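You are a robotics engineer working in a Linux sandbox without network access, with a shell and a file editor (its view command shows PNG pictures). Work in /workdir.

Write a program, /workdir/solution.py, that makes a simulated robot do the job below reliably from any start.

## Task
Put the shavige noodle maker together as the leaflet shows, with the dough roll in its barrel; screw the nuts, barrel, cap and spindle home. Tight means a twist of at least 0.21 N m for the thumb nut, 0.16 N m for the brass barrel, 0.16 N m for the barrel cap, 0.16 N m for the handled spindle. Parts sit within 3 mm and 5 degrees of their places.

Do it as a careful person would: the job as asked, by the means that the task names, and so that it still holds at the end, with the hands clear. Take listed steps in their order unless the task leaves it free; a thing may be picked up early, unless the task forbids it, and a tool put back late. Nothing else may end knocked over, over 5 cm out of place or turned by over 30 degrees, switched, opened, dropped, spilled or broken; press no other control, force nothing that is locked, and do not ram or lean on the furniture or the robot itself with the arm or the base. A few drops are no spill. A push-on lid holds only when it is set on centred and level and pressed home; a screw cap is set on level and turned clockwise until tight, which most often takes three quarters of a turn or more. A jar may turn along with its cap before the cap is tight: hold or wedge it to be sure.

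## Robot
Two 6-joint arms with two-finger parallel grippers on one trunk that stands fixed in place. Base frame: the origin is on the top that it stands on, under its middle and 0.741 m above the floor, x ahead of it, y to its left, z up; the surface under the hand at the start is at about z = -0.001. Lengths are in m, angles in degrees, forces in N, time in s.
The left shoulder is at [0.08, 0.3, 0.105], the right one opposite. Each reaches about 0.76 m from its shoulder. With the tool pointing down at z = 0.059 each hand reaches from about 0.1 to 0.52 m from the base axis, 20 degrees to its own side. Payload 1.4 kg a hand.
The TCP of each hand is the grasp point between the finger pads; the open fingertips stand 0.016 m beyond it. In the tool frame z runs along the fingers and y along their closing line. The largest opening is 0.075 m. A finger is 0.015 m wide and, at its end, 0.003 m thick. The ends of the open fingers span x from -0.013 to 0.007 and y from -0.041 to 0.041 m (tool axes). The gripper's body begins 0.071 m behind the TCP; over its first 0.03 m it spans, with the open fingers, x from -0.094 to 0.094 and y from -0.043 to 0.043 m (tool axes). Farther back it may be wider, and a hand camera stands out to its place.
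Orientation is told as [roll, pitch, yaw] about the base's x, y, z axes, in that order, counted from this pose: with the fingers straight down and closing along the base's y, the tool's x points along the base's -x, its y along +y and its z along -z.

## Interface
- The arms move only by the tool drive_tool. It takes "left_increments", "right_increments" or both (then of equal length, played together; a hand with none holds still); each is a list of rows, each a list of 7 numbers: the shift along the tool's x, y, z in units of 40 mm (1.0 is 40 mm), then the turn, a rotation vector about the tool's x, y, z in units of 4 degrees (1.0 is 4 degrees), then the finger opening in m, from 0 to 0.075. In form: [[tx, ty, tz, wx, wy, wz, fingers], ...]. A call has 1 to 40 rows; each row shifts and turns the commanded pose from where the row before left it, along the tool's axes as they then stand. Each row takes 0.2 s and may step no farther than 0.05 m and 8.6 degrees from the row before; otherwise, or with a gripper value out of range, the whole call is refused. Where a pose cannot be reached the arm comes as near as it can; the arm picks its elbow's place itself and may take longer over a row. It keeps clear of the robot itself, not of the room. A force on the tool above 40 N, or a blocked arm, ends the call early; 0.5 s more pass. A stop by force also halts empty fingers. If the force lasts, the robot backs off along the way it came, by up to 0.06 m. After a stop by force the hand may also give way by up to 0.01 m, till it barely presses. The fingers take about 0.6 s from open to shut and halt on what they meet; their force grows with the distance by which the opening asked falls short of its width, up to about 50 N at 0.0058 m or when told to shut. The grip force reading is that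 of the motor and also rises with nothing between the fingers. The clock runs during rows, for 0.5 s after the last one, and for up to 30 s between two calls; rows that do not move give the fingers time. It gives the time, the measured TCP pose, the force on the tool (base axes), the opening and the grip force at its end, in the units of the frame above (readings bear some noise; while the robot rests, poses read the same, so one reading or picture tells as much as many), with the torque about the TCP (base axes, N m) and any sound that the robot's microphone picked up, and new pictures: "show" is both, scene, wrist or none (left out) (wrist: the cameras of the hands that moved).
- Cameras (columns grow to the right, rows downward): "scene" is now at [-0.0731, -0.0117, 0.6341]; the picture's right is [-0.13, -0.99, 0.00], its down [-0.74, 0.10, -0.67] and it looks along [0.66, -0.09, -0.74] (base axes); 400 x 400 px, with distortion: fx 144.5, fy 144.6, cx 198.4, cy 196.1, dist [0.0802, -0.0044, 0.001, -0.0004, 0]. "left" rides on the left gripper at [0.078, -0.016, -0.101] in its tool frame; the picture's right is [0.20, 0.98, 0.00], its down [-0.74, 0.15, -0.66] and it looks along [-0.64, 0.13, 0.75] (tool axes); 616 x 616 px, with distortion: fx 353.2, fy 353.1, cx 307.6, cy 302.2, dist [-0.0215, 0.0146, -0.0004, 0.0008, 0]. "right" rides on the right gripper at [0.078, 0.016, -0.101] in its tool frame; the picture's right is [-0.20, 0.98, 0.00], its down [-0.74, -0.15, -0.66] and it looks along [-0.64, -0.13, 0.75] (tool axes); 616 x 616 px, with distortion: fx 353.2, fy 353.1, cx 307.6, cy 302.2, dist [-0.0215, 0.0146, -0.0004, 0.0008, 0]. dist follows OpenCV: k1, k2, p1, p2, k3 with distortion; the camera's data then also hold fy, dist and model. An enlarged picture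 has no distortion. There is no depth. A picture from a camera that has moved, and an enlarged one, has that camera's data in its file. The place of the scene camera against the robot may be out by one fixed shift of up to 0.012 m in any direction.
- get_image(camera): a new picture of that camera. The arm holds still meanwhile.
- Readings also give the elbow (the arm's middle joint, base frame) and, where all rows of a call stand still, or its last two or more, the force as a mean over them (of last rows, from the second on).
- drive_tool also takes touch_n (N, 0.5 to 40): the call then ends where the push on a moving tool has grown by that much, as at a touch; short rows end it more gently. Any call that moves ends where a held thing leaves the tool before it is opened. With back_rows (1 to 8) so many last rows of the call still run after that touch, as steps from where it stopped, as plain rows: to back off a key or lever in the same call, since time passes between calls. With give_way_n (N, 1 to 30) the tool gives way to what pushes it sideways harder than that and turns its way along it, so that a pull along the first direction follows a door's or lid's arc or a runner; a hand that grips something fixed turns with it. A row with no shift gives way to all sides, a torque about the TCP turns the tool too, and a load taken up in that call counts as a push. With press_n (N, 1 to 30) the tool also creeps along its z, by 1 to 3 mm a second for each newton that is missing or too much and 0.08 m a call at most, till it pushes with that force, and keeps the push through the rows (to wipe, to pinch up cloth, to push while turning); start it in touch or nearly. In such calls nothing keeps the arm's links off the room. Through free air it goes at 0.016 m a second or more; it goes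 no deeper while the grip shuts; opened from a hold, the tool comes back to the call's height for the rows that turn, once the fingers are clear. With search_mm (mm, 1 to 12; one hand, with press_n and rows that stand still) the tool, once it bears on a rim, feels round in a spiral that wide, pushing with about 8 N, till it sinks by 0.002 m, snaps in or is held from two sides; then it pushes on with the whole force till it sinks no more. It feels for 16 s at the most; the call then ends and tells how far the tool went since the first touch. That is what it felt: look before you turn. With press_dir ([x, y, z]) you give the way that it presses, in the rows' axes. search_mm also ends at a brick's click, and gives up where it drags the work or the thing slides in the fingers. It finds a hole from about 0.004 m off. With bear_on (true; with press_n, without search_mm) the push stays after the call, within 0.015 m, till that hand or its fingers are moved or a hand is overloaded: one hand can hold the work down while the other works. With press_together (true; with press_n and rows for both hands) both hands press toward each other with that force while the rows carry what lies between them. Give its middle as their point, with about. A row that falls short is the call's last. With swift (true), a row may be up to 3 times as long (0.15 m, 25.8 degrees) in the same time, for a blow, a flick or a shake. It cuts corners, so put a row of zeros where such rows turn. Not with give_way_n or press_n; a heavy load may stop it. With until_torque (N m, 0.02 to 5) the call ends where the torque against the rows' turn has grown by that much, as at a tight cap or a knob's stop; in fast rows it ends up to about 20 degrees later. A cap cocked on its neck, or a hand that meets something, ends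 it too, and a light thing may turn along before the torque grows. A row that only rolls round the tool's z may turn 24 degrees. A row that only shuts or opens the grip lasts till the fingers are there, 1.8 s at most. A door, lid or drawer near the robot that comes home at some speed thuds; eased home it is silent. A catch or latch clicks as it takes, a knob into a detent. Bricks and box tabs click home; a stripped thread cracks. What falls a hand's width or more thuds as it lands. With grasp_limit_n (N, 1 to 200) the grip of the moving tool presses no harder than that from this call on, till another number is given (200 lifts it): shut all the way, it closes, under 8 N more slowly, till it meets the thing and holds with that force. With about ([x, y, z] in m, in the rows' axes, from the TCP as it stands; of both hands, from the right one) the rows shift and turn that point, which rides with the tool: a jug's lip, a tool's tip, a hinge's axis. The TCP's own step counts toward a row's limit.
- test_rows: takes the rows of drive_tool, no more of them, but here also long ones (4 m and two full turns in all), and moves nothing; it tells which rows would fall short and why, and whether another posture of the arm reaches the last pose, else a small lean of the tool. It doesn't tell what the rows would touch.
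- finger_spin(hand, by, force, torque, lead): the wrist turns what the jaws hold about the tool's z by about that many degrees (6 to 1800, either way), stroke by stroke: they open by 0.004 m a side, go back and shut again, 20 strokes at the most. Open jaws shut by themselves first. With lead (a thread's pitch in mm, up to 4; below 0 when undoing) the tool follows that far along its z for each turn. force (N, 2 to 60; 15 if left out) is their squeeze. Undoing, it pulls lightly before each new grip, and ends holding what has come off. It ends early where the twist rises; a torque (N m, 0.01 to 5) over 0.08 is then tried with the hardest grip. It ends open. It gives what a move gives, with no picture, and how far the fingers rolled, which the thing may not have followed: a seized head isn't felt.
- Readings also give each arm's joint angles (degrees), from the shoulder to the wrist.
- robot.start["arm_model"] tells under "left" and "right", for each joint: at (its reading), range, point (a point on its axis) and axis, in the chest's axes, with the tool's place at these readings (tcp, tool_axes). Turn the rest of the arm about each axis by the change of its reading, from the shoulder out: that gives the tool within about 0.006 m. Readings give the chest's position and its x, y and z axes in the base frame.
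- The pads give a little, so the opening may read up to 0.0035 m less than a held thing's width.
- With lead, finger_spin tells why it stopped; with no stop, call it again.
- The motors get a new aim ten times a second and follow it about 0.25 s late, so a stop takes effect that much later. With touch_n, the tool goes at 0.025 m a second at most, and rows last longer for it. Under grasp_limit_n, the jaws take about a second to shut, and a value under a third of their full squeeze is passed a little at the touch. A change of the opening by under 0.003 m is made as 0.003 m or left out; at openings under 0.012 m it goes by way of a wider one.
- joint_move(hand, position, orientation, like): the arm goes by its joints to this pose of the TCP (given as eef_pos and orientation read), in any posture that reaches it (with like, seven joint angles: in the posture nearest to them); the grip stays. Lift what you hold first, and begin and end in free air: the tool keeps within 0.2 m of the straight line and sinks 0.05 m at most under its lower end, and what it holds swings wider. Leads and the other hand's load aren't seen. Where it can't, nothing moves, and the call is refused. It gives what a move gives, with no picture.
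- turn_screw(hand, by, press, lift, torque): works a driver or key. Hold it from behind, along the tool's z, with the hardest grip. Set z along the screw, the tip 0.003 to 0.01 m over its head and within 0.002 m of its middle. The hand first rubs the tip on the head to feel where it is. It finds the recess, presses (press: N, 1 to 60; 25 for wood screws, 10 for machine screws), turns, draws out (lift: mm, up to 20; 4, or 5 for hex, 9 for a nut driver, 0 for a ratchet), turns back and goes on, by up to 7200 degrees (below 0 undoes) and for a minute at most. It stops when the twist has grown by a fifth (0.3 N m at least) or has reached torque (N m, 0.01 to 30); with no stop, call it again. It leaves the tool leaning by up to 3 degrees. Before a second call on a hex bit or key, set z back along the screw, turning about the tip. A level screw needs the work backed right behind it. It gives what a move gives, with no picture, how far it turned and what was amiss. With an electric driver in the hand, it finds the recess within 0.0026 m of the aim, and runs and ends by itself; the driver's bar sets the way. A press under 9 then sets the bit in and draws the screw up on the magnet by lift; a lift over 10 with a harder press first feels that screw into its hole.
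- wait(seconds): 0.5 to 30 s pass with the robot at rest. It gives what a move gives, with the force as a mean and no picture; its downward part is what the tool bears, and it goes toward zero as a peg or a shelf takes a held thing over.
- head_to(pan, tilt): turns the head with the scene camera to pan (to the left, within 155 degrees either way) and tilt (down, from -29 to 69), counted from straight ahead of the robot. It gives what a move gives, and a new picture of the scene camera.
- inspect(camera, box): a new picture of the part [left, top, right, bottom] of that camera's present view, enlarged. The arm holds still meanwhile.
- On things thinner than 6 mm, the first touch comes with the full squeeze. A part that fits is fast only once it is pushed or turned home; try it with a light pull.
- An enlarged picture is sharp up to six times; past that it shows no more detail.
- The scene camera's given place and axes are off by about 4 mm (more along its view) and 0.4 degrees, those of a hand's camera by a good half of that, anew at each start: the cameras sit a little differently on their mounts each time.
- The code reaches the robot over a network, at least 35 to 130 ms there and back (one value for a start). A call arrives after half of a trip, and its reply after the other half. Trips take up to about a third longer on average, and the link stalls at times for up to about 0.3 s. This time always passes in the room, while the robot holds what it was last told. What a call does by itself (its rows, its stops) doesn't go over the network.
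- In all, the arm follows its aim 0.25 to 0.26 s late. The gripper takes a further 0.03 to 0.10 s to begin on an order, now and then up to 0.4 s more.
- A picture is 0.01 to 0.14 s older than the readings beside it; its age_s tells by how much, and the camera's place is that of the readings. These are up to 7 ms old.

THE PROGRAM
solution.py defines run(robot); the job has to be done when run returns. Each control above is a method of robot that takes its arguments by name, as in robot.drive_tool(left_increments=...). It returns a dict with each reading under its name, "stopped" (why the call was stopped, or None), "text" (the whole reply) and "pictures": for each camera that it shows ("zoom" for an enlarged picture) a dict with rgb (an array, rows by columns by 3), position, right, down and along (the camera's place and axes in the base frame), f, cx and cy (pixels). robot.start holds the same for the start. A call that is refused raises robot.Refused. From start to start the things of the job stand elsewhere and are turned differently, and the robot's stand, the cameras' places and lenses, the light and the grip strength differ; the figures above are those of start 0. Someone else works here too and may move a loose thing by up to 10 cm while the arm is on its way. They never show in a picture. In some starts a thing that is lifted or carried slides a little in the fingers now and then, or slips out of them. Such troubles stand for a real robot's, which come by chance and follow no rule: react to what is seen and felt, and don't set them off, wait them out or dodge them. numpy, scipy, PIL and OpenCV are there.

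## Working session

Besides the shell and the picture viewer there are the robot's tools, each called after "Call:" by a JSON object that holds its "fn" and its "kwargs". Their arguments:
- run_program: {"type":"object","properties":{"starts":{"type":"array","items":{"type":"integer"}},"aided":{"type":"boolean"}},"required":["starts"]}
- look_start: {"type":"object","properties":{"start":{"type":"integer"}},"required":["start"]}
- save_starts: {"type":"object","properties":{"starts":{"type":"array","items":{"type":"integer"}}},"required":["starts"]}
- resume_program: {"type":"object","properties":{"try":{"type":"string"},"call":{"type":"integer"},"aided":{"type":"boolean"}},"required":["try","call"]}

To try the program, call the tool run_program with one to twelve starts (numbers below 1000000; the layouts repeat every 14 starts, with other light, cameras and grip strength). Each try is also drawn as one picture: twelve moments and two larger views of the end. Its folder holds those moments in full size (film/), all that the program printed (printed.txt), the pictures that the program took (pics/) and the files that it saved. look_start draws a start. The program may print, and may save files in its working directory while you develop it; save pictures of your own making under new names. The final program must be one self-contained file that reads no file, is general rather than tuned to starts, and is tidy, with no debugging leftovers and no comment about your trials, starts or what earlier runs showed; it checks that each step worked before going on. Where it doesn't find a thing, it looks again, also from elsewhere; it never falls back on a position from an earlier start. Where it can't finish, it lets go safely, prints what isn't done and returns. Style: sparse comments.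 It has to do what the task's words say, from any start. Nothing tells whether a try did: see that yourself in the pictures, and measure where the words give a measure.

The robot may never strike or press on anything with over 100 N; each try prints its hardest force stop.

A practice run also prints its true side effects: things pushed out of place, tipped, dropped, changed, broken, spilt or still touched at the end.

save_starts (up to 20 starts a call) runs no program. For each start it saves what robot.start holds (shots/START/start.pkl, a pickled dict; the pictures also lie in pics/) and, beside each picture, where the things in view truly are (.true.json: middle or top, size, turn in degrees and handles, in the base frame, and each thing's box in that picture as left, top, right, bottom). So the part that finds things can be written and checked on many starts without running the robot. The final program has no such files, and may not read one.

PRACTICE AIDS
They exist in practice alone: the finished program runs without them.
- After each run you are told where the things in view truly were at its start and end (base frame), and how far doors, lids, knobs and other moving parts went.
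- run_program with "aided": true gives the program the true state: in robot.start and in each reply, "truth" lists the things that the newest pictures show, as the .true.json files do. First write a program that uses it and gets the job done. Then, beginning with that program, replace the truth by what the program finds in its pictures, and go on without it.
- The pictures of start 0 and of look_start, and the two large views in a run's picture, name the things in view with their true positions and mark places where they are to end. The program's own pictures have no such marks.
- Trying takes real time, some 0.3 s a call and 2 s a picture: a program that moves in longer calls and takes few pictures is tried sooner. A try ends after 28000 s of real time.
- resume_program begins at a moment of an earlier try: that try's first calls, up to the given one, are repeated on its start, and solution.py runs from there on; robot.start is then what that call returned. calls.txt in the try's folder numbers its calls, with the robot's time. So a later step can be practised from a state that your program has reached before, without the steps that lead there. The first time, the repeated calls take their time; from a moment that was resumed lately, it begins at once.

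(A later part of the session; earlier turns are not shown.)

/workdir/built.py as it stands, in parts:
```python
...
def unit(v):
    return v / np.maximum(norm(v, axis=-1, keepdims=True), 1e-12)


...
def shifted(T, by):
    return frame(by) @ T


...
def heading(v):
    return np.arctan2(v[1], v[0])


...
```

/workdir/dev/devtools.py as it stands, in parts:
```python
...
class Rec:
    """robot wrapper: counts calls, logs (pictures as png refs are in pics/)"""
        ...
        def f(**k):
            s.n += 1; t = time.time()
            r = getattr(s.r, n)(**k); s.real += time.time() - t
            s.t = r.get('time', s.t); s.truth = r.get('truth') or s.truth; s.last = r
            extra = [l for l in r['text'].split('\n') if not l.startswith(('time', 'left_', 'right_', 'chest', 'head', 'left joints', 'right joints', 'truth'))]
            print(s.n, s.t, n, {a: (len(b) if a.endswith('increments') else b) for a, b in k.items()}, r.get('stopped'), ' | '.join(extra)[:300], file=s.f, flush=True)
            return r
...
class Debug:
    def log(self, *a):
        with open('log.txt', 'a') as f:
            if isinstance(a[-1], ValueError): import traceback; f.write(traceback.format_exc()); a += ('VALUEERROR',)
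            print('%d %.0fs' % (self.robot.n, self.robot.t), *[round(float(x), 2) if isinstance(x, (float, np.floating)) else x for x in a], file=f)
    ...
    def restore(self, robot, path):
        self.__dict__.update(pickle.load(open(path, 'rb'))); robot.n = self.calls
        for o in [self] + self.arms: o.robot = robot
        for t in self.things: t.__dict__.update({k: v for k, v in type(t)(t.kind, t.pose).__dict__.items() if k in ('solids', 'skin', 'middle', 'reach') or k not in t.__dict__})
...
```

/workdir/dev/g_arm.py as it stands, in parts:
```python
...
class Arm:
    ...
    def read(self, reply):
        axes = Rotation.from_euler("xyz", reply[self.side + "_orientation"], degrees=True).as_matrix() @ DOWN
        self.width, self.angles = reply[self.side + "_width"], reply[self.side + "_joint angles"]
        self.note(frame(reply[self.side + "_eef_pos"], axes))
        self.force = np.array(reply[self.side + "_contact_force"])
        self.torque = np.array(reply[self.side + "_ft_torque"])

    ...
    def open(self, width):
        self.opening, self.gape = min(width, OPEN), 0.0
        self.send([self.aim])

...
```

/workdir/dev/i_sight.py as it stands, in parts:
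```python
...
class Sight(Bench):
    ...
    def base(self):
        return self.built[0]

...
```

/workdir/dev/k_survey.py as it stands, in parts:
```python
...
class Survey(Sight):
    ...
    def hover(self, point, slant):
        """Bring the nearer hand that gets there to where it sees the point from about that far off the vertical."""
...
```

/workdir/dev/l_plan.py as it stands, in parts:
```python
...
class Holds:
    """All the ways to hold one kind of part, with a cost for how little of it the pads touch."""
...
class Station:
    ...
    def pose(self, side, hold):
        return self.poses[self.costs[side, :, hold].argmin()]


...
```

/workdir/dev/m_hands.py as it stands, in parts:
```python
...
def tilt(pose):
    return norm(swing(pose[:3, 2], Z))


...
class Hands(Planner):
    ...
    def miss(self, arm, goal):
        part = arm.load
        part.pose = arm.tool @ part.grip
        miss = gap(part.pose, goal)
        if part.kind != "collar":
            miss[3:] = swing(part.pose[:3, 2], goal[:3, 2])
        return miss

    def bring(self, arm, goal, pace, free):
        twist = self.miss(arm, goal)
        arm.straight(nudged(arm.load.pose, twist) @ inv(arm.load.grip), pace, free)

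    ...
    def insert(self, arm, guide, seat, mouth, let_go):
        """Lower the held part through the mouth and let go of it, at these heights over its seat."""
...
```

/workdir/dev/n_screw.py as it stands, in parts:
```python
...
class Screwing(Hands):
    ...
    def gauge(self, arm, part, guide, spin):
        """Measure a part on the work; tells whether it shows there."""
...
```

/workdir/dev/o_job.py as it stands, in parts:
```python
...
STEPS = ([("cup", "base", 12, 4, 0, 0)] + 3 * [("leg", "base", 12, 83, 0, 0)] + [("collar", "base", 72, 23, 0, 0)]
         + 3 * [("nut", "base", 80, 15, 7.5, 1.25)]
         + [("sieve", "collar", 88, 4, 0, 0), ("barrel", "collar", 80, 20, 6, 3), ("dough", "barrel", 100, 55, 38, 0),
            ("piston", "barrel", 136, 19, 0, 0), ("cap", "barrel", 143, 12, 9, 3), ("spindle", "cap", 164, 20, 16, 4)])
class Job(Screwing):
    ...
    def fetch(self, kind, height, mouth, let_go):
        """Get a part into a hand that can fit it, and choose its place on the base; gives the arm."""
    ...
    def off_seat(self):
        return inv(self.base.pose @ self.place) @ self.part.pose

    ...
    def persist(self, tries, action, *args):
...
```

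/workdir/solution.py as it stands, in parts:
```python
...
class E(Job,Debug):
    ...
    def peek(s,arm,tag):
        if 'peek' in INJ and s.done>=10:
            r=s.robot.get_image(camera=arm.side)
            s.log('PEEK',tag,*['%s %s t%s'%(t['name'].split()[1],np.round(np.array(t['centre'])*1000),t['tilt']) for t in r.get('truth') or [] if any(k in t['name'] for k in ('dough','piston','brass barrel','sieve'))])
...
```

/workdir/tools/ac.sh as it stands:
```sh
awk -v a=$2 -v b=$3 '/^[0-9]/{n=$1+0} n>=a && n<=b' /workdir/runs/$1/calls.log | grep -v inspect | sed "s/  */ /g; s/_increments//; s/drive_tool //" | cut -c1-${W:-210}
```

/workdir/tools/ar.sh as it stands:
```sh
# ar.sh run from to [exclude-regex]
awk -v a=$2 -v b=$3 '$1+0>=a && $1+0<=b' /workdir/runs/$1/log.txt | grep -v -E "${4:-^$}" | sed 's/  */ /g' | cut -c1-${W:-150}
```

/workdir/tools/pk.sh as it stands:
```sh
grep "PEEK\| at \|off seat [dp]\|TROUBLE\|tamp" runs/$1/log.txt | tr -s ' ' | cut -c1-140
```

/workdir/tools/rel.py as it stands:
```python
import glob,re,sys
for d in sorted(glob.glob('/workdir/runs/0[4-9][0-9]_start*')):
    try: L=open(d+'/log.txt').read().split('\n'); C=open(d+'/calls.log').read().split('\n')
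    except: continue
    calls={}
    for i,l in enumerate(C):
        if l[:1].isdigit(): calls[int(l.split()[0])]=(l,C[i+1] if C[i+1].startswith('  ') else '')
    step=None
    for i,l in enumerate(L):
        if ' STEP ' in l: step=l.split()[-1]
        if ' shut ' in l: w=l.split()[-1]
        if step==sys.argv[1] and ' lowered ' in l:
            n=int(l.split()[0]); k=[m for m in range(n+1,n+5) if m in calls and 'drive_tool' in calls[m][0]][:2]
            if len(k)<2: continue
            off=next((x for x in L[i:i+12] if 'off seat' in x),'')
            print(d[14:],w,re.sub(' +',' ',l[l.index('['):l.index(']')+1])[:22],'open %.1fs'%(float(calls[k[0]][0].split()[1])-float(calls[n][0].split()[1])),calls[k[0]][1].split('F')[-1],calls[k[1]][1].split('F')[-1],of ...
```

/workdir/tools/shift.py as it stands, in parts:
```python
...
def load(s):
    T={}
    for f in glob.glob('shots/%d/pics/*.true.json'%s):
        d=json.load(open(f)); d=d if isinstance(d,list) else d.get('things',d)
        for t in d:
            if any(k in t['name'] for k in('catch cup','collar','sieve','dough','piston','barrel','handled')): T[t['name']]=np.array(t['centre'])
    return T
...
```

```bash
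cd /workdir; for s in 68 54 132 100 103 106; do echo == $s; sh tools/pk.sh 062_start$s | grep -v "tamp\|PEEK held" | sed 's/sieve \[[^]]*\] t[0-9]* //; s/barrel \[[^]]*\] t[0-9]*//' | grep -v "PEEK [a-z]* *$" | awk '/off seat dough/{p=1} p' | cut -c1-110; done; python tools/rel.py dough | tail -6
```

```text
== 68
722 1176s off seat dough [ 3.38 -0.16 -3.04] 6.61
723 1176s PEEK end dough [ 308. -539. 109.] t11 piston [ 465. -615. 4.] t0 
750 1202s PEEK released piston [ 307. -539. 139.] t2 
751 1202s off seat piston [-0.73 -0.73 -0.17] 2.53
753 1207s off seat piston [-0.76 -0.62 0.25] 2.45
753 1207s TROUBLE the piston does not sit right
777 1230s PEEK released piston [ 308. -538. 139.] t3 
778 1230s off seat piston [-0.67 0.5 -0.18] 2.77
780 1234s off seat piston [-0.79 0.51 0.37] 2.63
780 1234s TROUBLE the piston does not sit right
805 1260s PEEK released piston [ 308. -538. 139.] t3 
806 1260s off seat piston [-0.37 0.71 -0.13] 2.72
807 1260s PEEK end piston [ 308. -538. 139.] t3 
827 1280s PEEK released piston [ 308. -538. 139.] t3 
869 1364s PEEK end piston [ 308. -538. 139.] t3 
869 1364s TROUBLE no hand can bring the spindle to its place
954 1514s PEEK released piston [ 308. -538. 139.] t3 
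1028 1604s PEEK end piston [ 308. -538. 139.] t4
== 54
499 877s off seat dough [-3.42 0.51 -1.21] 9.55
500 877s PEEK end dough [ 309. -239. 113.] t10 piston [ 465. -315. 7.] t0 
525 901s PEEK released piston [ 310. -239. 143.] t3 
526 901s off seat piston [-0.33 -0.24 -0.09] 2.92
528 905s off seat piston [-0.27 0.03 0.03] 3.22
528 905s TROUBLE the piston does not sit right
563 936s PEEK released piston [ 310. -239. 143.] t2 
564 936s off seat piston [-0.23 -0.4 -0.09] 1.91
565 936s PEEK end piston [ 310. -239. 143.] t2 
572 948s TROUBLE stopped in row 5 (right hand): the held thing left the tool; the commanded pose is now the me
632 1018s PEEK released piston [ 310. -239. 143.] t2 
688 1118s PEEK end piston [ 310. -239. 143.] t2 
737 1169s PEEK released piston [ 310. -239. 143.] t3 
819 1269s PEEK end piston [ 310. -239. 143.] t3 
== 132
677 1044s off seat dough [-3.25 -0.29 -1.52] 8.66
678 1044s PEEK end dough [ 317. -339. 118.] t9 
703 1068s PEEK released piston [ 318. -340. 148.] t3 
704 1068s off seat piston [-0.33 -0.65 -0.03] 3.07
706 1072s off seat piston [-0.14 -0.33 0.16] 3.14
706 1072s TROUBLE the piston does not sit right
729 1095s PEEK released piston [ 318. -340. 148.] t4 
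730 1095s off seat piston [-0.65 -0.14 0.04] 3.68
732 1100s off seat piston [-0.09 0.19 0.04] 3.58
732 1100s TROUBLE the piston does not sit right
765 1127s PEEK released piston [ 318. -340. 148.] t3 
766 1127s off seat piston [-0.43 -0.2 -0.15] 2.58
767 1127s PEEK end piston [ 318. -340. 148.] t3 
== 100
553 963s off seat dough [ 2.38 -0.17 -3.33] 5.09
554 963s PEEK end dough [ 298. -260. 114.] t10 
582 990s PEEK released piston [ 297. -259. 145.] t3 
583 990s off seat piston [-0.18 1.04 -0.17] 3.21
585 992s off seat piston [-0.32 1.02 -0.1 ] 3.2
585 992s TROUBLE the piston does not sit right
608 1014s PEEK released piston [ 297. -260. 145.] t2 
609 1014s off seat piston [-0.88 -0.17 -0.09] 2.55
611 1017s off seat piston [-0.85 -0.37 -0.14] 2.54
611 1017s TROUBLE the piston does not sit right
634 1037s PEEK released piston [ 297. -260. 145.] t2 
635 1037s off seat piston [-1.04 0.27 -0.11] 2.13
636 1037s PEEK end piston [ 297. -260. 145.] t2 
735 1230s TROUBLE the spindle is not where it was
== 103
514 889s off seat dough [ 1.48 -1.44 -3.71] 1.27
515 889s PEEK end dough [ 298. -340. 112.] t10 piston [ 144. -652. 7.] t0 
537 913s PEEK released dough [ 297. -340. 112.] t3 piston [ 299. -340. 143.] t3 
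538 913s off seat piston [-0.1 -0.25 0.02] 3.1
540 916s off seat piston [0.11 0.02 0.02] 3.19
540 916s TROUBLE the piston does not sit right
566 941s PEEK released dough [ 296. -340. 112.] t2 piston [ 299. -338. 143.] t2 
567 941s off seat piston [-0.2 0.82 0.07] 1.99
568 941s PEEK end dough [ 296. -340. 112.] t2 piston [ 299. -338. 143.] t2 
609 975s PEEK released dough [ 297. -340. 112.] t2 piston [ 299. -338. 143.] t2 
666 1069s PEEK end dough [ 297. -340. 112.] t3 piston [ 299. -339. 143.] t3 
720 1138s PEEK released dough [ 297. -340. 112.] t3 piston [ 299. -339. 143.] t3 
788 1233s TROUBLE the cap is not where it was
824 1279s PEEK end dough [ 297. -340. 112.] t4 piston [ 299. -339. 143.] t4 
== 106
591 998s off seat dough [-0.39 -0.31 -1.5 ] 0.3
592 998s PEEK end dough [335. -72. 112.] t0 piston [ 294. -328. 7.] t0 
617 1021s PEEK released dough [336. -72. 112.] t2 piston [336. -72. 143.] t2 
618 1021s off seat piston [-0.26 -0.95 0.08] 2.19
620 1026s off seat piston [-0.17 -0.83 0.56] 2.26
620 1026s TROUBLE the piston does not sit right
642 1046s PEEK released dough [336. -72. 112.] t2 piston [334. -71. 142.] t2 
643 1046s off seat piston [-1.01 -0.13 -0.16] 1.97
644 1046s PEEK end dough [336. -72. 112.] t2 piston [334. -71. 142.] t2 
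676 1074s PEEK released dough [336. -72. 112.] t3 piston [334. -70. 142.] t3 
730 1166s PEEK end dough [336. -71. 112.] t3 piston [334. -70. 142.] t3 
758 1216s PEEK released dough [336. -71. 112.] t3 piston [334. -70. 142.] t3 
850 1334s PEEK end dough [336. -71. 112.] t4 piston [334. -70. 142.] t4 
062_start100 34.2 [1.23 1.83 1.24 0.03 0 open 0.9s  [-0.2 -1.1 -2.8]  [-2.7 -0.8 -1.6] ['5.09']
062_start103 33.0 [ 0.31 -0.84 0.95 -0.1 open 1.1s  [ 1.9 -1.3  1.9]  [-2.2  2.4 -4.2] ['1.27']
062_start106 33.1 [-0.61 0.03 0.11 -0.1  open 1.0s  [2.1 1.6 1.3]  [-4.3 -3.  -5.2] ['0.3']
062_start132 33.0 [ 0.74 -0.09 2.5 -0.07 open 1.1s  [ 3.1 -0.2  2.1]  [-3.1  0.4 -4. ] ['8.66']
062_start54 34.9 [ 0.16 -0.37 0.44 -0.0 open 1.1s  [2.  0.3 2.2]  [-3.  -0.9 -3.9] ['9.55']
062_start68 32.8 [ 0.79 -0.63 1.06 0.09 open 0.8s  [-1.9  1.  -2.9]  [-0.2 -0.2 -2.6] ['6.61']
```

```bash
cd /workdir && sh tools/ar.sh 062_start103 690 830 "arrived|held|align|side|cross|grip|crank"; sh tools/ac.sh 062_start103 780 792 | cut -c1-170
```

```text
692 1118s target cap score 0.80 seen 0.40 [-0.05 -0.95 -1.37 -0.23 0.34 0. ]
695 1120s target cap score 0.80 seen 0.40 [ 0.09 0.51 0.68 0.04 -0.03 0. ]
698 1122s target cap score 0.79 seen 0.41 [-0.15 0.1 -0.11 -0.05 0.03 0. ]
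701 1124s target cap score 0.79 seen 0.41 [-0.27 -0.45 -0.51 0.05 -0.02 -0. ]
704 1125s target cap score 0.83 seen 0.41 [-0.11 -0.4 0.24 -0.09 0.01 0. ]
707 1127s target cap score 0.81 seen 0.42 [-0.41 -0.62 -0.09 0.06 0. -0. ]
710 1129s target cap score 0.54 seen 0.40 [-0.69 0.93 2.15 0.83 -1.11 0. ]
713 1131s target cap score 0.74 seen 0.44 [ 1.57 -0.26 -1.87 -0.92 1.21 0. ]
714 1131s enter [-1.4 -0.83 3.8 -1.14 1.21 0.01] [-5.3 2.2 -1.9]
715 1133s lowered [-0.36 -0.38 -0.56 -0.71 0.6 0.01] [-0.4 -3.3 -2.7]
720 1138s PEEK released sieve [ 298. -340. 88.] t0 dough [ 297. -340. 112.] t3 piston [ 299. -339. 143.] t3 barrel [ 298. -339. 112.] t0
723 1142s target cap score 0.74 seen 0.65 [-10.83 -0.36 3.16 0.61 -0.8 -0. ]
723 1142s gauge spindle score 0.58 seen 0.95 [ -0.44 0.03 -0.32 0.02 0.06 -27.91]
723 1142s off seat spindle [-0.33 0.29 15.68] 0.22
723 1142s height 15.67
733 1157s target cap score 0.00 seen 0.00 [ 0.34 1.45 -1.05 -0.58 0.13 -0. ]
733 1157s gauge spindle score 0.65 seen 0.79 [ 13.25 -0.75 -1.51 0.12 -0.29 -24.71]
733 1157s height 13.66
788 1233s target cap score 0.20 seen 0.22 [ 6.69 1.71 1.83 -0.82 0.12 -0. ]
788 1233s TROUBLE the cap is not where it was
790 1236s work 0.7 [10.28 -4.56 -1.95 -0.44 0.32 -1.33]
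792 1241s target cap score 0.67 seen 0.80 [ 2.37 1.16 -0.17 0.05 -0.3 0. ]
792 1241s gauge spindle score 0.72 seen 0.99 [-12.9 1.12 1.41 0.37 -0.32 -0.87]
792 1241s off seat spindle [-0.16 0.04 1.54] 0.26
792 1241s height 1.54
809 1264s target cap score 0.82 seen 0.94 [-0.23 0.16 0.04 0.05 0.04 -0. ]
809 1264s gauge spindle score 0.73 seen 0.96 [ -0.19 0.15 -0.05 -0.08 -0.51 -11.35]
809 1264s height 0.49
809 1264s wrench right 35.0 -54.72 35.28 35.28 19.43
811 1267s target cap score 0.84 seen 0.70 [-0.67 0.69 -0.07 -0.18 0.33 -0. ]
820 1276s strain spindle 0.68 23.07
820 1276s wrenched True 23.07 18.7
823 1279s target cap score 0.78 seen 0.39 [ 0.29 0.53 -0.27 0.1 -0.14 0. ]
823 1279s gauge spindle score 0.70 seen 0.95 [ 0.21 0.02 -0.18 0.01 -0.34 16.48]
823 1279s height 0.27
824 1279s PEEK end sieve [ 298. -340. 88.] t0 dough [ 297. -340. 112.] t4 piston [ 299. -339. 143.] t4 barrel [ 298. -339. 112.] t0
824 1279s SAVE 14
780 1225.1 {'right': 2} None 
 lag [-0.57 0.64 -1.03 -1.43 -0.91 -0.75] [ 9.65 -0.67 4.17 0.48 -1.79 0.5 ] q [ -1. -13. 95. 73. 94. 13.] F [-4.1 1.6 -3.3]
781 1226.1 {'right': 2} None 
 lag [-0.43 0.46 -0.76 -1.61 -0.41 -0.47] [ 9.36 -1.55 3.71 0.09 -1.9 0.19] q [ -3. -11. 94. 73. 93. 12.] F [-5.4 2. -3.2]
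782 1227.1 {'right': 2} None 
 lag [-0.32 0.47 -0.74 -1.36 -0.05 -0.46] [ 8.24 -2.31 3.25 -0.27 -1.6 0.13] q [ -5. -10. 93. 72. 92. 10.] F [-2.5 2.2 -2.2]
783 1228.2 {'right': 2} None 
 lag [-0.26 0.59 -0.8 -1.28 0.08 -0.77] [ 8.16 -2.91 2.88 -0.55 -1.42 0.42] q [-6. -9. 93. 72. 91. 9.] F [-3.1 1.6 -2.4]
784 1229.2 {'right': 2} None 
 lag [-0.35 0.55 -0.62 -1.24 0.65 -0.76] [ 7.18 -5.19 2.02 -1.09 -1.18 0.07] q [-8. -9. 92. 72. 89. 7.] F [1.7 2.3 2.9]
785 1230.2 {'right': 2} None 
 lag [-0.48 0.58 -0.24 -1.18 0.67 -0.88] [ 5.73 -6.06 -0.23 -1.12 -0.68 0.04] q [-10. -9. 92. 72. 88. 6.] F [-2.6 3. -1.8]
786 1231.4 {'right': 3} None 
 lag [ 0.37 -0.24 0.21 0.13 0.66 0.52] [-1.46 0.35 -0.17 -0.37 0.1 -0.38] q [ -5. -10. 93. 71. 92. 10.] F [-0.4 -2.1 -1.9]
787 1232.8 {'right': 4} None 
 lag [ 0.04 0.59 -0.89 0.74 0.19 -0. ] [ 0.15 -0.36 0.91 -0.14 0.45 -0.04] q [-5. -5. 77. 83. 92. 9.] F [-3. 0.6 -4.5]
789 1236.4 {'right': 13} None 
 lag [ 0.09 0.41 0.58 -0.53 -0.33 -0.16] [ 1.35 0.43 -3.12 0.44 0.23 0.33] q [-30. -39. 124. 79. 73. -39.] F [-0.6 0.3 1.5]
791 1240.8 {'right': 9} None 
 lag [0.1 0.39 0.42 0.16 0.3 0.26] [-0.43 -0.27 -3.56 -0.12 0.93 -0.26] q [ -4. -14. 87. 83. 100. 12.] F [ 0. -0.2 1.9]
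```

```bash
cd /workdir; cat dev/exp2.py; ls -d runs/04[6-9]* runs/05[0-9]* | tr '\n' ' '
```

```text
from o_job import *
import json
def peek(s,arm,tag):
    r=s.robot.get_image(camera=arm.side); T={t['name'].split()[1]:t for t in r['truth'] if ' ' in t['name']}; b=np.array(T['barrel']['centre'])
    s.log('PEEK',tag,*['%s %s t%s y%s'%(k,np.round((T[k]['centre']-b)*1000),T[k]['tilt'],T[k]['yaw']) for k in('dough','piston') if k in T],arm.force)
def tamp(s,arm,guide,seat):
    X=json.load(open('/workdir/exp.json')); seat=guide.pose@seat; lean=np.array(X['lean']+[0.])
    peek(s,arm,'lowered')
    for op in X['ops']:
        if op[0]=='go':
            s.bring(arm,shifted(seat,(lean*op[1]+Z*op[2])*MM),.3,False)
        if op[0]=='twist':
            tools=nudged(arm.load.pose,s.miss(arm,shifted(seat,(lean*op[1]+Z*op[2])*MM)))@frame(R=rot(np.outer(np.linspace(0,op[3],9)[1:]*DEG,Z)))@inv(arm.load.grip)
            arm.follow(arm.chain.inverse(tools),.5,False)
        s.log('at',-s.miss(arm,seat)/TWIST); peek(s,arm,str(op))
runs/046_start43 runs/046_start44 runs/046_start45 runs/047_start34 runs/048_start28 runs/049_start43 runs/050_start43 runs/050_start46 runs/050_start47 runs/050_start49 runs/050_start52 runs/050_start55 runs/051_start52 runs/052_start52 runs/053_start52 runs/054_start56 runs/054_start58 runs/054_start61 runs/054_start62 runs/054_start65 runs/054_start68 
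```

```bash
cd /workdir && grep SAVE runs/062_start132/log.txt | tail -5 && cat > tools/sol_creep.py <<'E'
import sys, traceback, json; sys.path.insert(0,'/workdir/dev')
from o_job import *
from devtools import *
X_=json.load(open('/workdir/exp.json'))
class E(Job,Debug):
    def tamp(s,arm,seat):
        for aside,height,pause in s.ops:
            s.bring(arm,shifted(seat,(aside*s.leaning+height*Z)*MM),.3,False)
            if pause: s.robot.wait(seconds=pause)
            s.log('tamp',s.miss(arm,seat)/TWIST,arm.force)
    def meas(s,arm,guide,tag):
        s.part.pose=s.base.pose@s.place; s.gauge(arm,s.part,guide,0); off=s.off_seat()
        T={t['name'].split()[1]:t for t in s.robot.truth if ' ' in t['name']}
        s.leaning=unit(s.part.pose[:3,2]*(1,1,0))
        return '%.1f@%.0f(%s)'%(tilt(off)/DEG,heading(s.leaning)/DEG,T.get('piston',{}).get('tilt'))
def run(robot):
    r=Rec(robot); e=E.__new__(E); e.restore(r,'/workdir/runs/'+X_['state']); e.holds={k:Holds(k,e.arms[0].hull) for k in BANDS}
    guide=[t for t in e.built if t.kind=='barrel'][0]
    try:
        for e.ops,waits in X_['trials']:
            was=heading(e.leaning)/DEG
            arm=e.fetch('piston',.136,.019,0); e.insert(arm,guide,e.base.pose@e.place,.019,0); e.shunned=[]
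            out=[e.meas(arm,guide,0)]
            for w in waits:
                for _ in range(w): r.wait(seconds=30)
                out.append(e.meas(arm,guide,w))
            print(e.ops,'aim %.0f:'%was,*out); e.log('RES',e.ops,*out)
    except Exception: print(traceback.format_exc())
E
cp tools/sol_creep.py solution.py; python - <<'E'
import json
V0=[[0,-10,0],[3.5,3,0],[3.5,-2,0]]
json.dump(dict(state='062_start132/state_11.pkl',trials=[[V0,[]],[V0,[1,3,6,10,10]],[V0,[1,3,6,10]]]),open('/workdir/exp.json','w'))
E
```

```text
652 1018s SAVE 10
678 1044s SAVE 11
767 1127s SAVE 12
859 1250s SAVE 13
989 1431s SAVE 14
```

Call:
{"fn": "resume_program", "kwargs": {"try": "062_start132", "call": 678, "aided": true}}

```text
start 132: the program ran to its end; ended at 1044 s after 0 calls; force stops 0; side effects: none; picture: runs/063_start132/film.png
truly, at the start (base frame, m): steel catch cup middle [0.201, -0.523, 0.015], turned -37.0 degrees; teak leg middle [0.259, -0.102, 0.03], turned 39.0 degrees; teak leg middle [0.213, -0.134, 0.03], turned -175.0 degrees; teak leg middle [0.155, -0.231, 0.03], turned -129.0 degrees; three-armed collar middle [0.379, -0.091, 0.01], turned -74.0 degrees; steamed dough roll middle [0.382, -0.708, 0.018], turned 177.0 degrees; teak piston middle [0.204, -0.619, 0.013], turned -166.0 degrees; thumb nut middle [0.098, -0.118, 0.008], turned 137.0 degrees; thumb nut middle [0.457, -0.238, 0.008], turned -53.0 degrees; thumb nut middle [0.147, -0.18, 0.008], turned 67.0 degrees; brass barrel middle [0.315, -0.508, 0.027], turned 12.0 degrees; barrel cap middle [0.375, -0.635, 0.02], turned 101.0 degrees; handled spindle middle [0.464, -0.571, 0.009], turned -93.0 degrees; chilli powder cup middle [0.38, 0.216, 0.02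], turned 91.0 degrees; window cup lid middle [0.46, 0.218, 0.01], turned 91.0 degrees; round spice tin middle [0.302, 0.37, 0.033], turned -89.0 degrees
truly, at the end (base frame, m): steel catch cup middle [0.317, -0.339, 0.027], turned 32.0 degrees; teak leg middle [0.284, -0.397, 0.042], turned -20.0 degrees; teak leg middle [0.284, -0.282, 0.042], turned 145.0 degrees; teak leg middle [0.383, -0.34, 0.042], turned -7.0 degrees; three-armed collar middle [0.334, -0.339, 0.082], turned -90.0 degrees; steamed dough roll middle [0.317, -0.339, 0.118], turned -146.0 degrees; thumb nut middle [0.284, -0.396, 0.088], turned 53.0 degrees; thumb nut middle [0.284, -0.282, 0.088], turned -89.0 degrees; thumb nut middle [0.383, -0.339, 0.088], turned 67.0 degrees; brass barrel middle [0.317, -0.339, 0.117], turned 180.0 degrees; barrel cap middle [0.375, -0.635, 0.02], turned 101.0 degrees; handled spindle middle [0.464, -0.571, 0.009], turned -93.0 degrees; press base middle [0.317, -0.339, 0.047], turned -90.0 degrees; blue saucer middle [0.438, -0.504, 0.002], turned 102.0 degrees; round spice tin middle [0.302, 0.37, 0.033], turned -89.0 degrees; leaflet middle [0.628, -0.256, 0.132], turned -89.0 degrees
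Traceback (most recent call last):
  File "solution.py", line 22, in run
    arm=e.fetch('piston',.136,.019,0); e.insert(arm,guide,e.base.pose@e.place,.019,0); e.shunned=[]
  File "/workdir/dev/o_job.py", line 60, in fetch
    self.seek([kind])
    ~~~~~~~~~^^^^^^^^
  File "/workdir/dev/k_survey.py", line 161, in seek
    across = workplace(self.robot)[1] + 0.24 * np.array([0, -1, 1, -2, 2, -3, 3])
             ~~~~~~~~~^^^^^^^^^^^^
  File "/workdir/dev/g_arm.py", line 12, in workplace
    eye, along = (np.array(robot.start["pictures"]["scene"][k]) for k in ("position", "along"))
    ^^^^^^^^^^
  File "/workdir/dev/g_arm.py", line 12, in <genexpr>
    eye, along = (np.array(robot.start["pictures"]["scene"][k]) for k in ("position", "along"))
                           ~~~~~~~~~~~~~~~~~~~~~~~^^^^^^^^^
KeyError: 'scene'
```

```bash
cd /workdir && sed -i "s|^    r=Rec(robot); e=E.__new__(E);|    r=Rec(robot); r.start=pickle.load(open('/workdir/shots/132/start.pkl','rb')); e=E.__new__(E);|" tools/sol_creep.py && cp tools/sol_creep.py solution.py && python -c "
import pickle; print(pickle.load(open('shots/132/start.pkl','rb'))['pictures'].keys())"
```

```text
dict_keys(['scene', 'right', 'left'])
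```

Call:
{"fn": "resume_program", "kwargs": {"try": "062_start132", "call": 678, "aided": true}}

```text
start 132: the program ran to its end; ended at 2642 s after 127 calls; force stops 0; side effects: none; picture: runs/064_start132/film.png
truly, at the start (base frame, m): steel catch cup middle [0.201, -0.523, 0.015], turned -37.0 degrees; teak leg middle [0.259, -0.102, 0.03], turned 39.0 degrees; teak leg middle [0.213, -0.134, 0.03], turned -175.0 degrees; teak leg middle [0.155, -0.231, 0.03], turned -129.0 degrees; three-armed collar middle [0.379, -0.091, 0.01], turned -74.0 degrees; steamed dough roll middle [0.382, -0.708, 0.018], turned 177.0 degrees; teak piston middle [0.204, -0.619, 0.013], turned -166.0 degrees; thumb nut middle [0.098, -0.118, 0.008], turned 137.0 degrees; thumb nut middle [0.457, -0.238, 0.008], turned -53.0 degrees; thumb nut middle [0.147, -0.18, 0.008], turned 67.0 degrees; brass barrel middle [0.315, -0.508, 0.027], turned 12.0 degrees; barrel cap middle [0.375, -0.635, 0.02], turned 101.0 degrees; handled spindle middle [0.464, -0.571, 0.009], turned -93.0 degrees; chilli powder cup middle [0.38, 0.216, 0.02], turned 91.0 degrees; window cup lid middle [0.46, 0.218, 0.01], turned 91.0 degrees; round spice tin middle [0.302, 0.37, 0.033], turned -89.0 degrees
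truly, at the end (base frame, m): steel catch cup middle [0.317, -0.339, 0.027], turned 32.0 degrees; teak leg middle [0.284, -0.397, 0.042], turned -20.0 degrees; teak leg middle [0.284, -0.282, 0.042], turned 145.0 degrees; teak leg middle [0.383, -0.34, 0.042], turned -7.0 degrees; three-armed collar middle [0.334, -0.339, 0.082], turned -90.0 degrees; teak piston middle [0.318, -0.34, 0.148], turned -81.0 degrees; thumb nut middle [0.284, -0.396, 0.088], turned 53.0 degrees; thumb nut middle [0.284, -0.282, 0.088], turned -89.0 degrees; thumb nut middle [0.383, -0.339, 0.088], turned 68.0 degrees; brass barrel middle [0.317, -0.339, 0.117], turned 180.0 degrees; barrel cap middle [0.375, -0.635, 0.02], turned 101.0 degrees; handled spindle middle [0.464, -0.571, 0.009], turned -93.0 degrees; press base middle [0.317, -0.339, 0.047], turned -90.0 degrees; blue saucer middle [0.438, -0.504, 0.002], turned 102.0 degrees; round spice tin middle [0.302, 0.37, 0.033], turned -89.0 degrees; leaflet middle [0.628, -0.256, 0.132], turned -89.0 degrees
[[0, -10, 0], [3.5, 3, 0], [3.5, -2, 0]] aim -5: 2.2@-4(2)
[[0, -10, 0], [3.5, 3, 0], [3.5, -2, 0]] aim -4: 3.5@-6(3) 3.4@-5(3) 3.4@-6(3) 3.5@-6(3) 3.4@-6(3) 3.4@-5(3)
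[[0, -10, 0], [3.5, 3, 0], [3.5, -2, 0]] aim -5: 3.8@-6(4) 3.7@-6(4) 3.7@-6(4) 3.8@-7(4) 3.8@-6(4)
```

```bash
cd /workdir && grep "tamp\|RES\|lowered\|enter" runs/064_start132/log.txt | tr -s ' ' | cut -c1-130; python - <<'E'
import json
V0=[[0,-10,0],[3.5,3,0],[3.5,-2,0]]
V1=[[0,-10,4],[0,-1,0]]
V2=[[-3,3,0],[-3,-10,2],[4,-10,2],[4,-1,0]]
V3=[[3,3,0],[3,-10,2],[-4,-10,2],[-4,-1,0]]
V4=[[3,3,0],[3,-10,1],[-4,-10,1],[-3,3,0],[4,3,0],[4,-2,0]]
json.dump(dict(state='062_start132/state_11.pkl',trials=[[v,[1]] for v in (V1,V1,V2,V2,V3,V3,V4,V4,V0)]),open('/workdir/exp.json','w'))
E
```

```text
695 1064s enter [ 0.91 0.61 5.73 -0.79 -2.55 -0. ] [-1. 0. -0.2]
696 1066s lowered [-0.88 0.68 1.9 0.09 1.1 0. ] [ 4.3 -0.8 7.2]
697 1067s tamp [-0.95 0.24 5.13 0.07 0.98 0. ] [ 0.5 -1. 6.6]
698 1068s tamp [-0.88 0.12 -0.85 -0.16 -0.39 -0. ] [-3.3 0.5 -3.9]
699 1069s tamp [-1.17 0.22 1.62 0. -0.12 -0. ] [2.3 0.1 2.6]
702 1071s RES [[0, -10, 0], [3.5, 3, 0], [3.5, -2, 0]] 2.2@-4(2)
717 1085s enter [ 0.05 0.18 5.07 -0.3 -2.35 -0.01] [0.4 0.1 2. ]
718 1087s lowered [-0.72 -0.01 2.25 -0.03 0.73 0. ] [3.2 0.4 4.2]
719 1088s tamp [-1.29 0.34 5.04 0.04 0.81 0. ] [1. 0.5 6.2]
720 1089s tamp [-0.8 0.23 -0.73 -0.13 -0.28 -0. ] [-3.5 1.5 -4.7]
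721 1089s tamp [-0.9 0.04 1.67 -0.1 -0.29 -0. ] [ 1.2 -1. 4.5]
759 2010s RES [[0, -10, 0], [3.5, 3, 0], [3.5, -2, 0]] 3.5@-6(3) 3.4@-5(3) 3.4@-6(3) 3.5@-6(3) 3.4@-6(3) 3.4@-5(3)
774 2023s enter [ 1.28 -0.24 8.52 -0.72 -2.8 -0.01] [-1. 0.5 -0.5]
775 2024s lowered [-0.83 -0.06 1.42 0.21 0.69 0. ] [ 1.4 -1. 3.5]
776 2025s tamp [-1.03 -0.12 5.35 0. 0.63 0. ] [-0.8 0.2 6.8]
777 2026s tamp [-0.87 0.32 -0.44 -0.07 -0.69 -0. ] [-2.6 -0.4 -3.3]
778 2027s tamp [-0.98 -0.32 1.03 -0.18 -0.32 -0. ] [2.8 0.5 4.3]
805 2642s RES [[0, -10, 0], [3.5, 3, 0], [3.5, -2, 0]] 3.8@-6(4) 3.7@-6(4) 3.7@-6(4) 3.8@-7(4) 3.8@-6(4)
```

Call:
{"fn": "resume_program", "kwargs": {"try": "062_start132", "call": 678, "aided": true}}

```text
start 132: the program ran to its end; ended at 1562 s after 271 calls; force stops 0; side effects: none; picture: runs/065_start132/film.png
truly, at the start (base frame, m): steel catch cup middle [0.201, -0.523, 0.015], turned -37.0 degrees; teak leg middle [0.259, -0.102, 0.03], turned 39.0 degrees; teak leg middle [0.213, -0.134, 0.03], turned -175.0 degrees; teak leg middle [0.155, -0.231, 0.03], turned -129.0 degrees; three-armed collar middle [0.379, -0.091, 0.01], turned -74.0 degrees; steamed dough roll middle [0.382, -0.708, 0.018], turned 177.0 degrees; teak piston middle [0.204, -0.619, 0.013], turned -166.0 degrees; thumb nut middle [0.098, -0.118, 0.008], turned 137.0 degrees; thumb nut middle [0.457, -0.238, 0.008], turned -53.0 degrees; thumb nut middle [0.147, -0.18, 0.008], turned 67.0 degrees; brass barrel middle [0.315, -0.508, 0.027], turned 12.0 degrees; barrel cap middle [0.375, -0.635, 0.02], turned 101.0 degrees; handled spindle middle [0.464, -0.571, 0.009], turned -93.0 degrees; chilli powder cup middle [0.38, 0.216, 0.02], turned 91.0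 degrees; window cup lid middle [0.46, 0.218, 0.01], turned 91.0 degrees; round spice tin middle [0.302, 0.37, 0.033], turned -89.0 degrees
truly, at the end (base frame, m): steel catch cup middle [0.317, -0.339, 0.027], turned 32.0 degrees; teak leg middle [0.284, -0.397, 0.042], turned -20.0 degrees; teak leg middle [0.284, -0.282, 0.042], turned 145.0 degrees; teak leg middle [0.383, -0.34, 0.042], turned -7.0 degrees; three-armed collar middle [0.334, -0.339, 0.082], turned -90.0 degrees; teak piston middle [0.318, -0.34, 0.148], turned -61.0 degrees; thumb nut middle [0.284, -0.396, 0.088], turned 53.0 degrees; thumb nut middle [0.284, -0.282, 0.088], turned -89.0 degrees; thumb nut middle [0.383, -0.339, 0.088], turned 68.0 degrees; brass barrel middle [0.317, -0.339, 0.117], turned 180.0 degrees; barrel cap middle [0.375, -0.635, 0.02], turned 101.0 degrees; handled spindle middle [0.464, -0.571, 0.009], turned -93.0 degrees; press base middle [0.317, -0.339, 0.047], turned -90.0 degrees; blue saucer middle [0.438, -0.504, 0.002], turned 102.0 degrees; round spice tin middle [0.302, 0.37, 0.033], turned -89.0 degrees; leaflet middle [0.628, -0.256, 0.132], turned -89.0 degrees
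[[0, -10, 4], [0, -1, 0]] aim -5: 3.7@-6(4) 3.7@-6(4)
[[0, -10, 4], [0, -1, 0]] aim -6: 3.4@-5(3) 3.4@-6(3)
[[-3, 3, 0], [-3, -10, 2], [4, -10, 2], [4, -1, 0]] aim -6: 4.8@-7(5) 4.8@-6(5)
[[-3, 3, 0], [-3, -10, 2], [4, -10, 2], [4, -1, 0]] aim -6: 3.6@-6(4) 3.6@-6(4)
[[3, 3, 0], [3, -10, 2], [-4, -10, 2], [-4, -1, 0]] aim -6: 2.6@-5(3) 2.6@-5(3)
[[3, 3, 0], [3, -10, 2], [-4, -10, 2], [-4, -1, 0]] aim -5: 3.1@-5(3) 3.0@-6(3)
[[3, 3, 0], [3, -10, 1], [-4, -10, 1], [-3, 3, 0], [4, 3, 0], [4, -2, 0]] aim -6: 4.0@-7(4) 4.0@-7(4)
[[3, 3, 0], [3, -10, 1], [-4, -10, 1], [-3, 3, 0], [4, 3, 0], [4, -2, 0]] aim -7: 2.0@-4(2) 2.0@-5(2)
[[0, -10, 0], [3.5, 3, 0], [3.5, -2, 0]] aim -5: 3.9@-6(4) 4.0@-6(4)
```

```bash
cd /workdir; for r in 051 052 053; do echo == $r; sh tools/pk.sh ${r}_start52 | cut -c1-135; done
```

```text
== 051
538 912s PEEK lowered dough [ 2. -2. 0.] t0 y141.0 piston [ 1. -1. 30.] t0 y-106.0 [ 3.4 -0.8 4.5]
539 913s at [ 0.92 -0.14 -4.47 0.06 -0.54 0. ]
540 913s PEEK ['go', 0, -8] dough [ 2. -2. -1.] t0 y141.0 piston [ 2. -1. 27.] t0 y-106.0 [ 0.7 -0.1 6.3]
541 914s at [ 0.83 -0.39 -6.11 -0.12 -0.8 0. ]
542 914s PEEK ['go', 0, -12] dough [ 2. -2. -2.] t0 y141.0 piston [ 2. -1. 26.] t0 y-106.0 [-0.2 -0.4 6.7]
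543 915s at [-0.71 0.14 1.66 0.04 0.08 -0. ]
544 915s PEEK ['go', 0, 4] dough [ 2. -2. 0.] t0 y141.0 piston [ 0. 0. 33.] t1 y-106.0 [-1.8 1. -3.9]
545 916s at [-1. 0.63 6.11 -0.38 -0.58 0. ]
546 916s PEEK ['go', 3.5, 4] dough [ 2. -2. 1.] t0 y141.0 piston [-1. 0. 37.] t1 y-106.0 [ 4.5 -1.2 2.9]
547 917s at [-0.44 1.46 0.16 -0.15 -0.61 0. ]
548 917s PEEK ['go', 3.5, -2] dough [ 2. -2. 1.] t0 y141.0 piston [ 0. 1. 31.] t0 y-106.0 [ 2.3 -0.6 3.9]
549 917s PEEK held dough [ 2. -2. 1.] t0 y141.0 piston [ 0. 1. 31.] t0 y-106.0 [ 2.3 -0.6 3.9]
552 920s PEEK released dough [ 2. -2. 1.] t1 y141.0 piston [-1. 0. 31.] t1 y-106.0 [-4.2 0.2 -5.8]
553 920s off seat piston [-1.3 0.36 0.07] 0.9
554 920s PEEK end dough [ 2. -2. 1.] t1 y141.0 piston [-1. 0. 31.] t1 y-106.0 [-4.2 0.2 -5.8]
== 052
542 914s PEEK lowered dough [ 2. -2. 0.] t0 y141.0 piston [ 1. -1. 30.] t0 y-106.0 [ 1.8 -0.8 4.5]
543 915s at [ 0.84 0.37 -5.96 -0.02 -0.66 -0. ]
544 915s PEEK ['go', 0, -10] dough [ 2. -2. -2.] t0 y141.0 piston [ 2. 0. 26.] t0 y-107.0 [ 0.4 -0.1 7.6]
545 916s at [-0.73 1.1 -3.48 -0.5 -1.48 -0. ]
546 916s PEEK ['go', 5, -10] dough [ 2. -2. -1.] t1 y141.0 piston [ 0. 0. 29.] t1 y-107.0 [ 2. -2.6 4.9]
547 918s at [ 0.97 0.84 -4.78 -0.6 -1.58 -0. ]
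548 918s PEEK ['twist', 5, -10, 25] dough [ 2. -2. -1.] t1 y142.0 piston [ 1. 0. 28.] t1 y-83.0 [-3.1 1.2 0.3]
549 922s at [ 0.41 0.29 -4.04 -1.06 -1.29 0. ]
550 922s PEEK ['twist', 5, -10, -50] dough [ 2. -2. -1.] t0 y140.0 piston [ 1. 0. 28.] t0 y-132.0 [-1.6 -2.1 1.1]
551 925s at [ 0.8 1.02 -4.23 -0.55 -1.79 -0. ]
552 925s PEEK ['twist', 5, -10, 25] dough [ 2. -2. -1.] t1 y140.0 piston [ 1. 0. 28.] t1 y-108.0 [2.7 1.4 5.7]
553 926s at [-0.23 1.22 -1.59 -0.35 -0.6 0. ]
554 926s PEEK ['go', 3.5, -2] dough [ 2. -2. 0.] t0 y140.0 piston [ 0. 1. 31.] t0 y-108.0 [-2.9 0.3 -2.2]
555 926s PEEK held dough [ 2. -2. 0.] t0 y140.0 piston [ 0. 1. 31.] t0 y-108.0 [-2.9 0.3 -2.2]
558 929s PEEK released dough [ 2. -2. 1.] t0 y140.0 piston [ 0. 1. 31.] t0 y-108.0 [-3.7 0.1 -4.2]
559 929s off seat piston [-0.56 1.03 0.04] 0.36
560 929s PEEK end piston [ 0. 1. 31.] t0 y-108.0 [-3.7 0.1 -4.2]
== 053
538 912s tamp [-1.09 0.08 5.58 0.04 0.67 -0. ] [-0.2 0.4 6.6]
539 914s tamp [ 0.57 -1.33 -1.93 0.29 0.42 -0. ] [ 0.2 -2.2 -2.6]
540 914s tamp [-0.08 -1.62 1.03 0.22 0.65 -0. ] [ 5.7 -1.2 6.2]
541 914s PEEK held piston [ 322. -336. 141.] t1 barrel [ 322. -337. 111.] t0
544 917s PEEK released piston [ 322. -336. 142.] t1 barrel [ 322. -337. 111.] t0
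545 917s off seat piston [-0.36 0.98 -0.03] 1.24
546 917s PEEK end piston [ 322. -336. 142.] t1 barrel [ 322. -337. 111.] t0
563 936s PEEK held piston [ 322. -336. 142.] t1 barrel [ 322. -337. 111.] t0
566 938s PEEK released piston [ 322. -336. 142.] t1 barrel [ 322. -337. 111.] t0
598 1008s PEEK end piston [ 322. -336. 142.] t1 barrel [ 323. -337. 111.] t0
601 1025s TROUBLE the spindle is not where it was
673 1148s PEEK held piston [ 323. -336. 142.] t1 barrel [ 323. -337. 111.] t0
676 1150s PEEK released piston [ 323. -336. 142.] t1 barrel [ 323. -337. 111.] t0
753 1249s PEEK end piston [ 322. -336. 142.] t2 barrel [ 323. -337. 111.] t0
```

```bash
cd /workdir && python - <<'E'
s=open('tools/sol_creep.py').read()
s=s[:s.index('    try:\n')]+'''    def peek(tag):
        out=[]
        for c in ('left','right','scene'):
            out+=['%s:%s t%s'%(c,t['name'].split()[1],t['tilt']) for t in r.get_image(camera=c).get('truth') or [] if 'piston' in t['name'] or 'dough' in t['name']]
        print(tag,r.t,*out)
    try:
        e.ops=X_['trials'][0][0]
        for _ in range(5):
            arm=e.fetch('piston',.136,.019,0); e.insert(arm,guide,e.base.pose@e.place,.019,0); e.shunned=[]
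            print(e.meas(arm,guide,0))
            if tilt(e.off_seat())>3.45*DEG: break
        e.built.append(e.part); e.part.pose=e.base.pose@e.place
        e.done,e.part,e.place,e.fittings=e.done+1,None,None,0
        for step in STEPS[e.done:]:
            e.persist(7,e.step,*step); peek(step[0])
        for sl in (20,45,60):
            e.hover(e.built[-3].centre,sl*DEG); peek(sl)
    except Exception: print(traceback.format_exc())
'''
open('solution.py','w').write(s)
import json
json.dump(dict(state='062_start132/state_11.pkl',trials=[[[[0,-10,0],[3.5,3,0],[3.5,-2,0]],[]]]),open('/workdir/exp.json','w'))
E
```

```text
(no output)
```

Call:
{"fn": "resume_program", "kwargs": {"try": "062_start132", "call": 678, "aided": true}}

```text
start 132: the program ran to its end; ended at 1453 s after 294 calls; force stops 0; side effects: none; picture: runs/066_start132/film.png
truly, at the start (base frame, m): steel catch cup middle [0.201, -0.523, 0.015], turned -37.0 degrees; teak leg middle [0.259, -0.102, 0.03], turned 39.0 degrees; teak leg middle [0.213, -0.134, 0.03], turned -175.0 degrees; teak leg middle [0.155, -0.231, 0.03], turned -129.0 degrees; three-armed collar middle [0.379, -0.091, 0.01], turned -74.0 degrees; steamed dough roll middle [0.382, -0.708, 0.018], turned 177.0 degrees; teak piston middle [0.204, -0.619, 0.013], turned -166.0 degrees; thumb nut middle [0.098, -0.118, 0.008], turned 137.0 degrees; thumb nut middle [0.457, -0.238, 0.008], turned -53.0 degrees; thumb nut middle [0.147, -0.18, 0.008], turned 67.0 degrees; brass barrel middle [0.315, -0.508, 0.027], turned 12.0 degrees; barrel cap middle [0.375, -0.635, 0.02], turned 101.0 degrees; handled spindle middle [0.464, -0.571, 0.009], turned -93.0 degrees; chilli powder cup middle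 [0.38, 0.216, 0.02], turned 91.0 degrees; window cup lid middle [0.46, 0.218, 0.01], turned 91.0 degrees; round spice tin middle [0.302, 0.37, 0.033], turned -89.0 degrees
truly, at the end (base frame, m): steel catch cup middle [0.317, -0.339, 0.027], turned 32.0 degrees; teak leg middle [0.284, -0.397, 0.042], turned -20.0 degrees; teak leg middle [0.285, -0.282, 0.042], turned 145.0 degrees; teak leg middle [0.383, -0.34, 0.042], turned -7.0 degrees; three-armed collar middle [0.334, -0.339, 0.082], turned -90.0 degrees; thumb nut middle [0.284, -0.396, 0.088], turned 53.0 degrees; thumb nut middle [0.284, -0.282, 0.088], turned -89.0 degrees; thumb nut middle [0.383, -0.339, 0.088], turned 68.0 degrees; brass barrel middle [0.317, -0.339, 0.117], turned 180.0 degrees; barrel cap middle [0.317, -0.339, 0.163], turned 136.0 degrees; handled spindle middle [0.317, -0.339, 0.202], turned 59.0 degrees; press base middle [0.317, -0.339, 0.047], turned -90.0 degrees; round spice tin middle [0.302, 0.37, 0.033], turned -89.0 degrees; blue saucer middle [0.437, -0.504, 0.002], turned 101.0 degrees; cardamom cup middle [0.3, 0.215, 0.02], turned 91.0 degrees; mustard seed cup middle [0.22, 0.213, 0.02], turned 91.0 degrees
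4.0@-6(4)
cap 1186.9 left:dough t4
spindle 1443.3
20 1448.1
45 1449.8
60 1453.0
```

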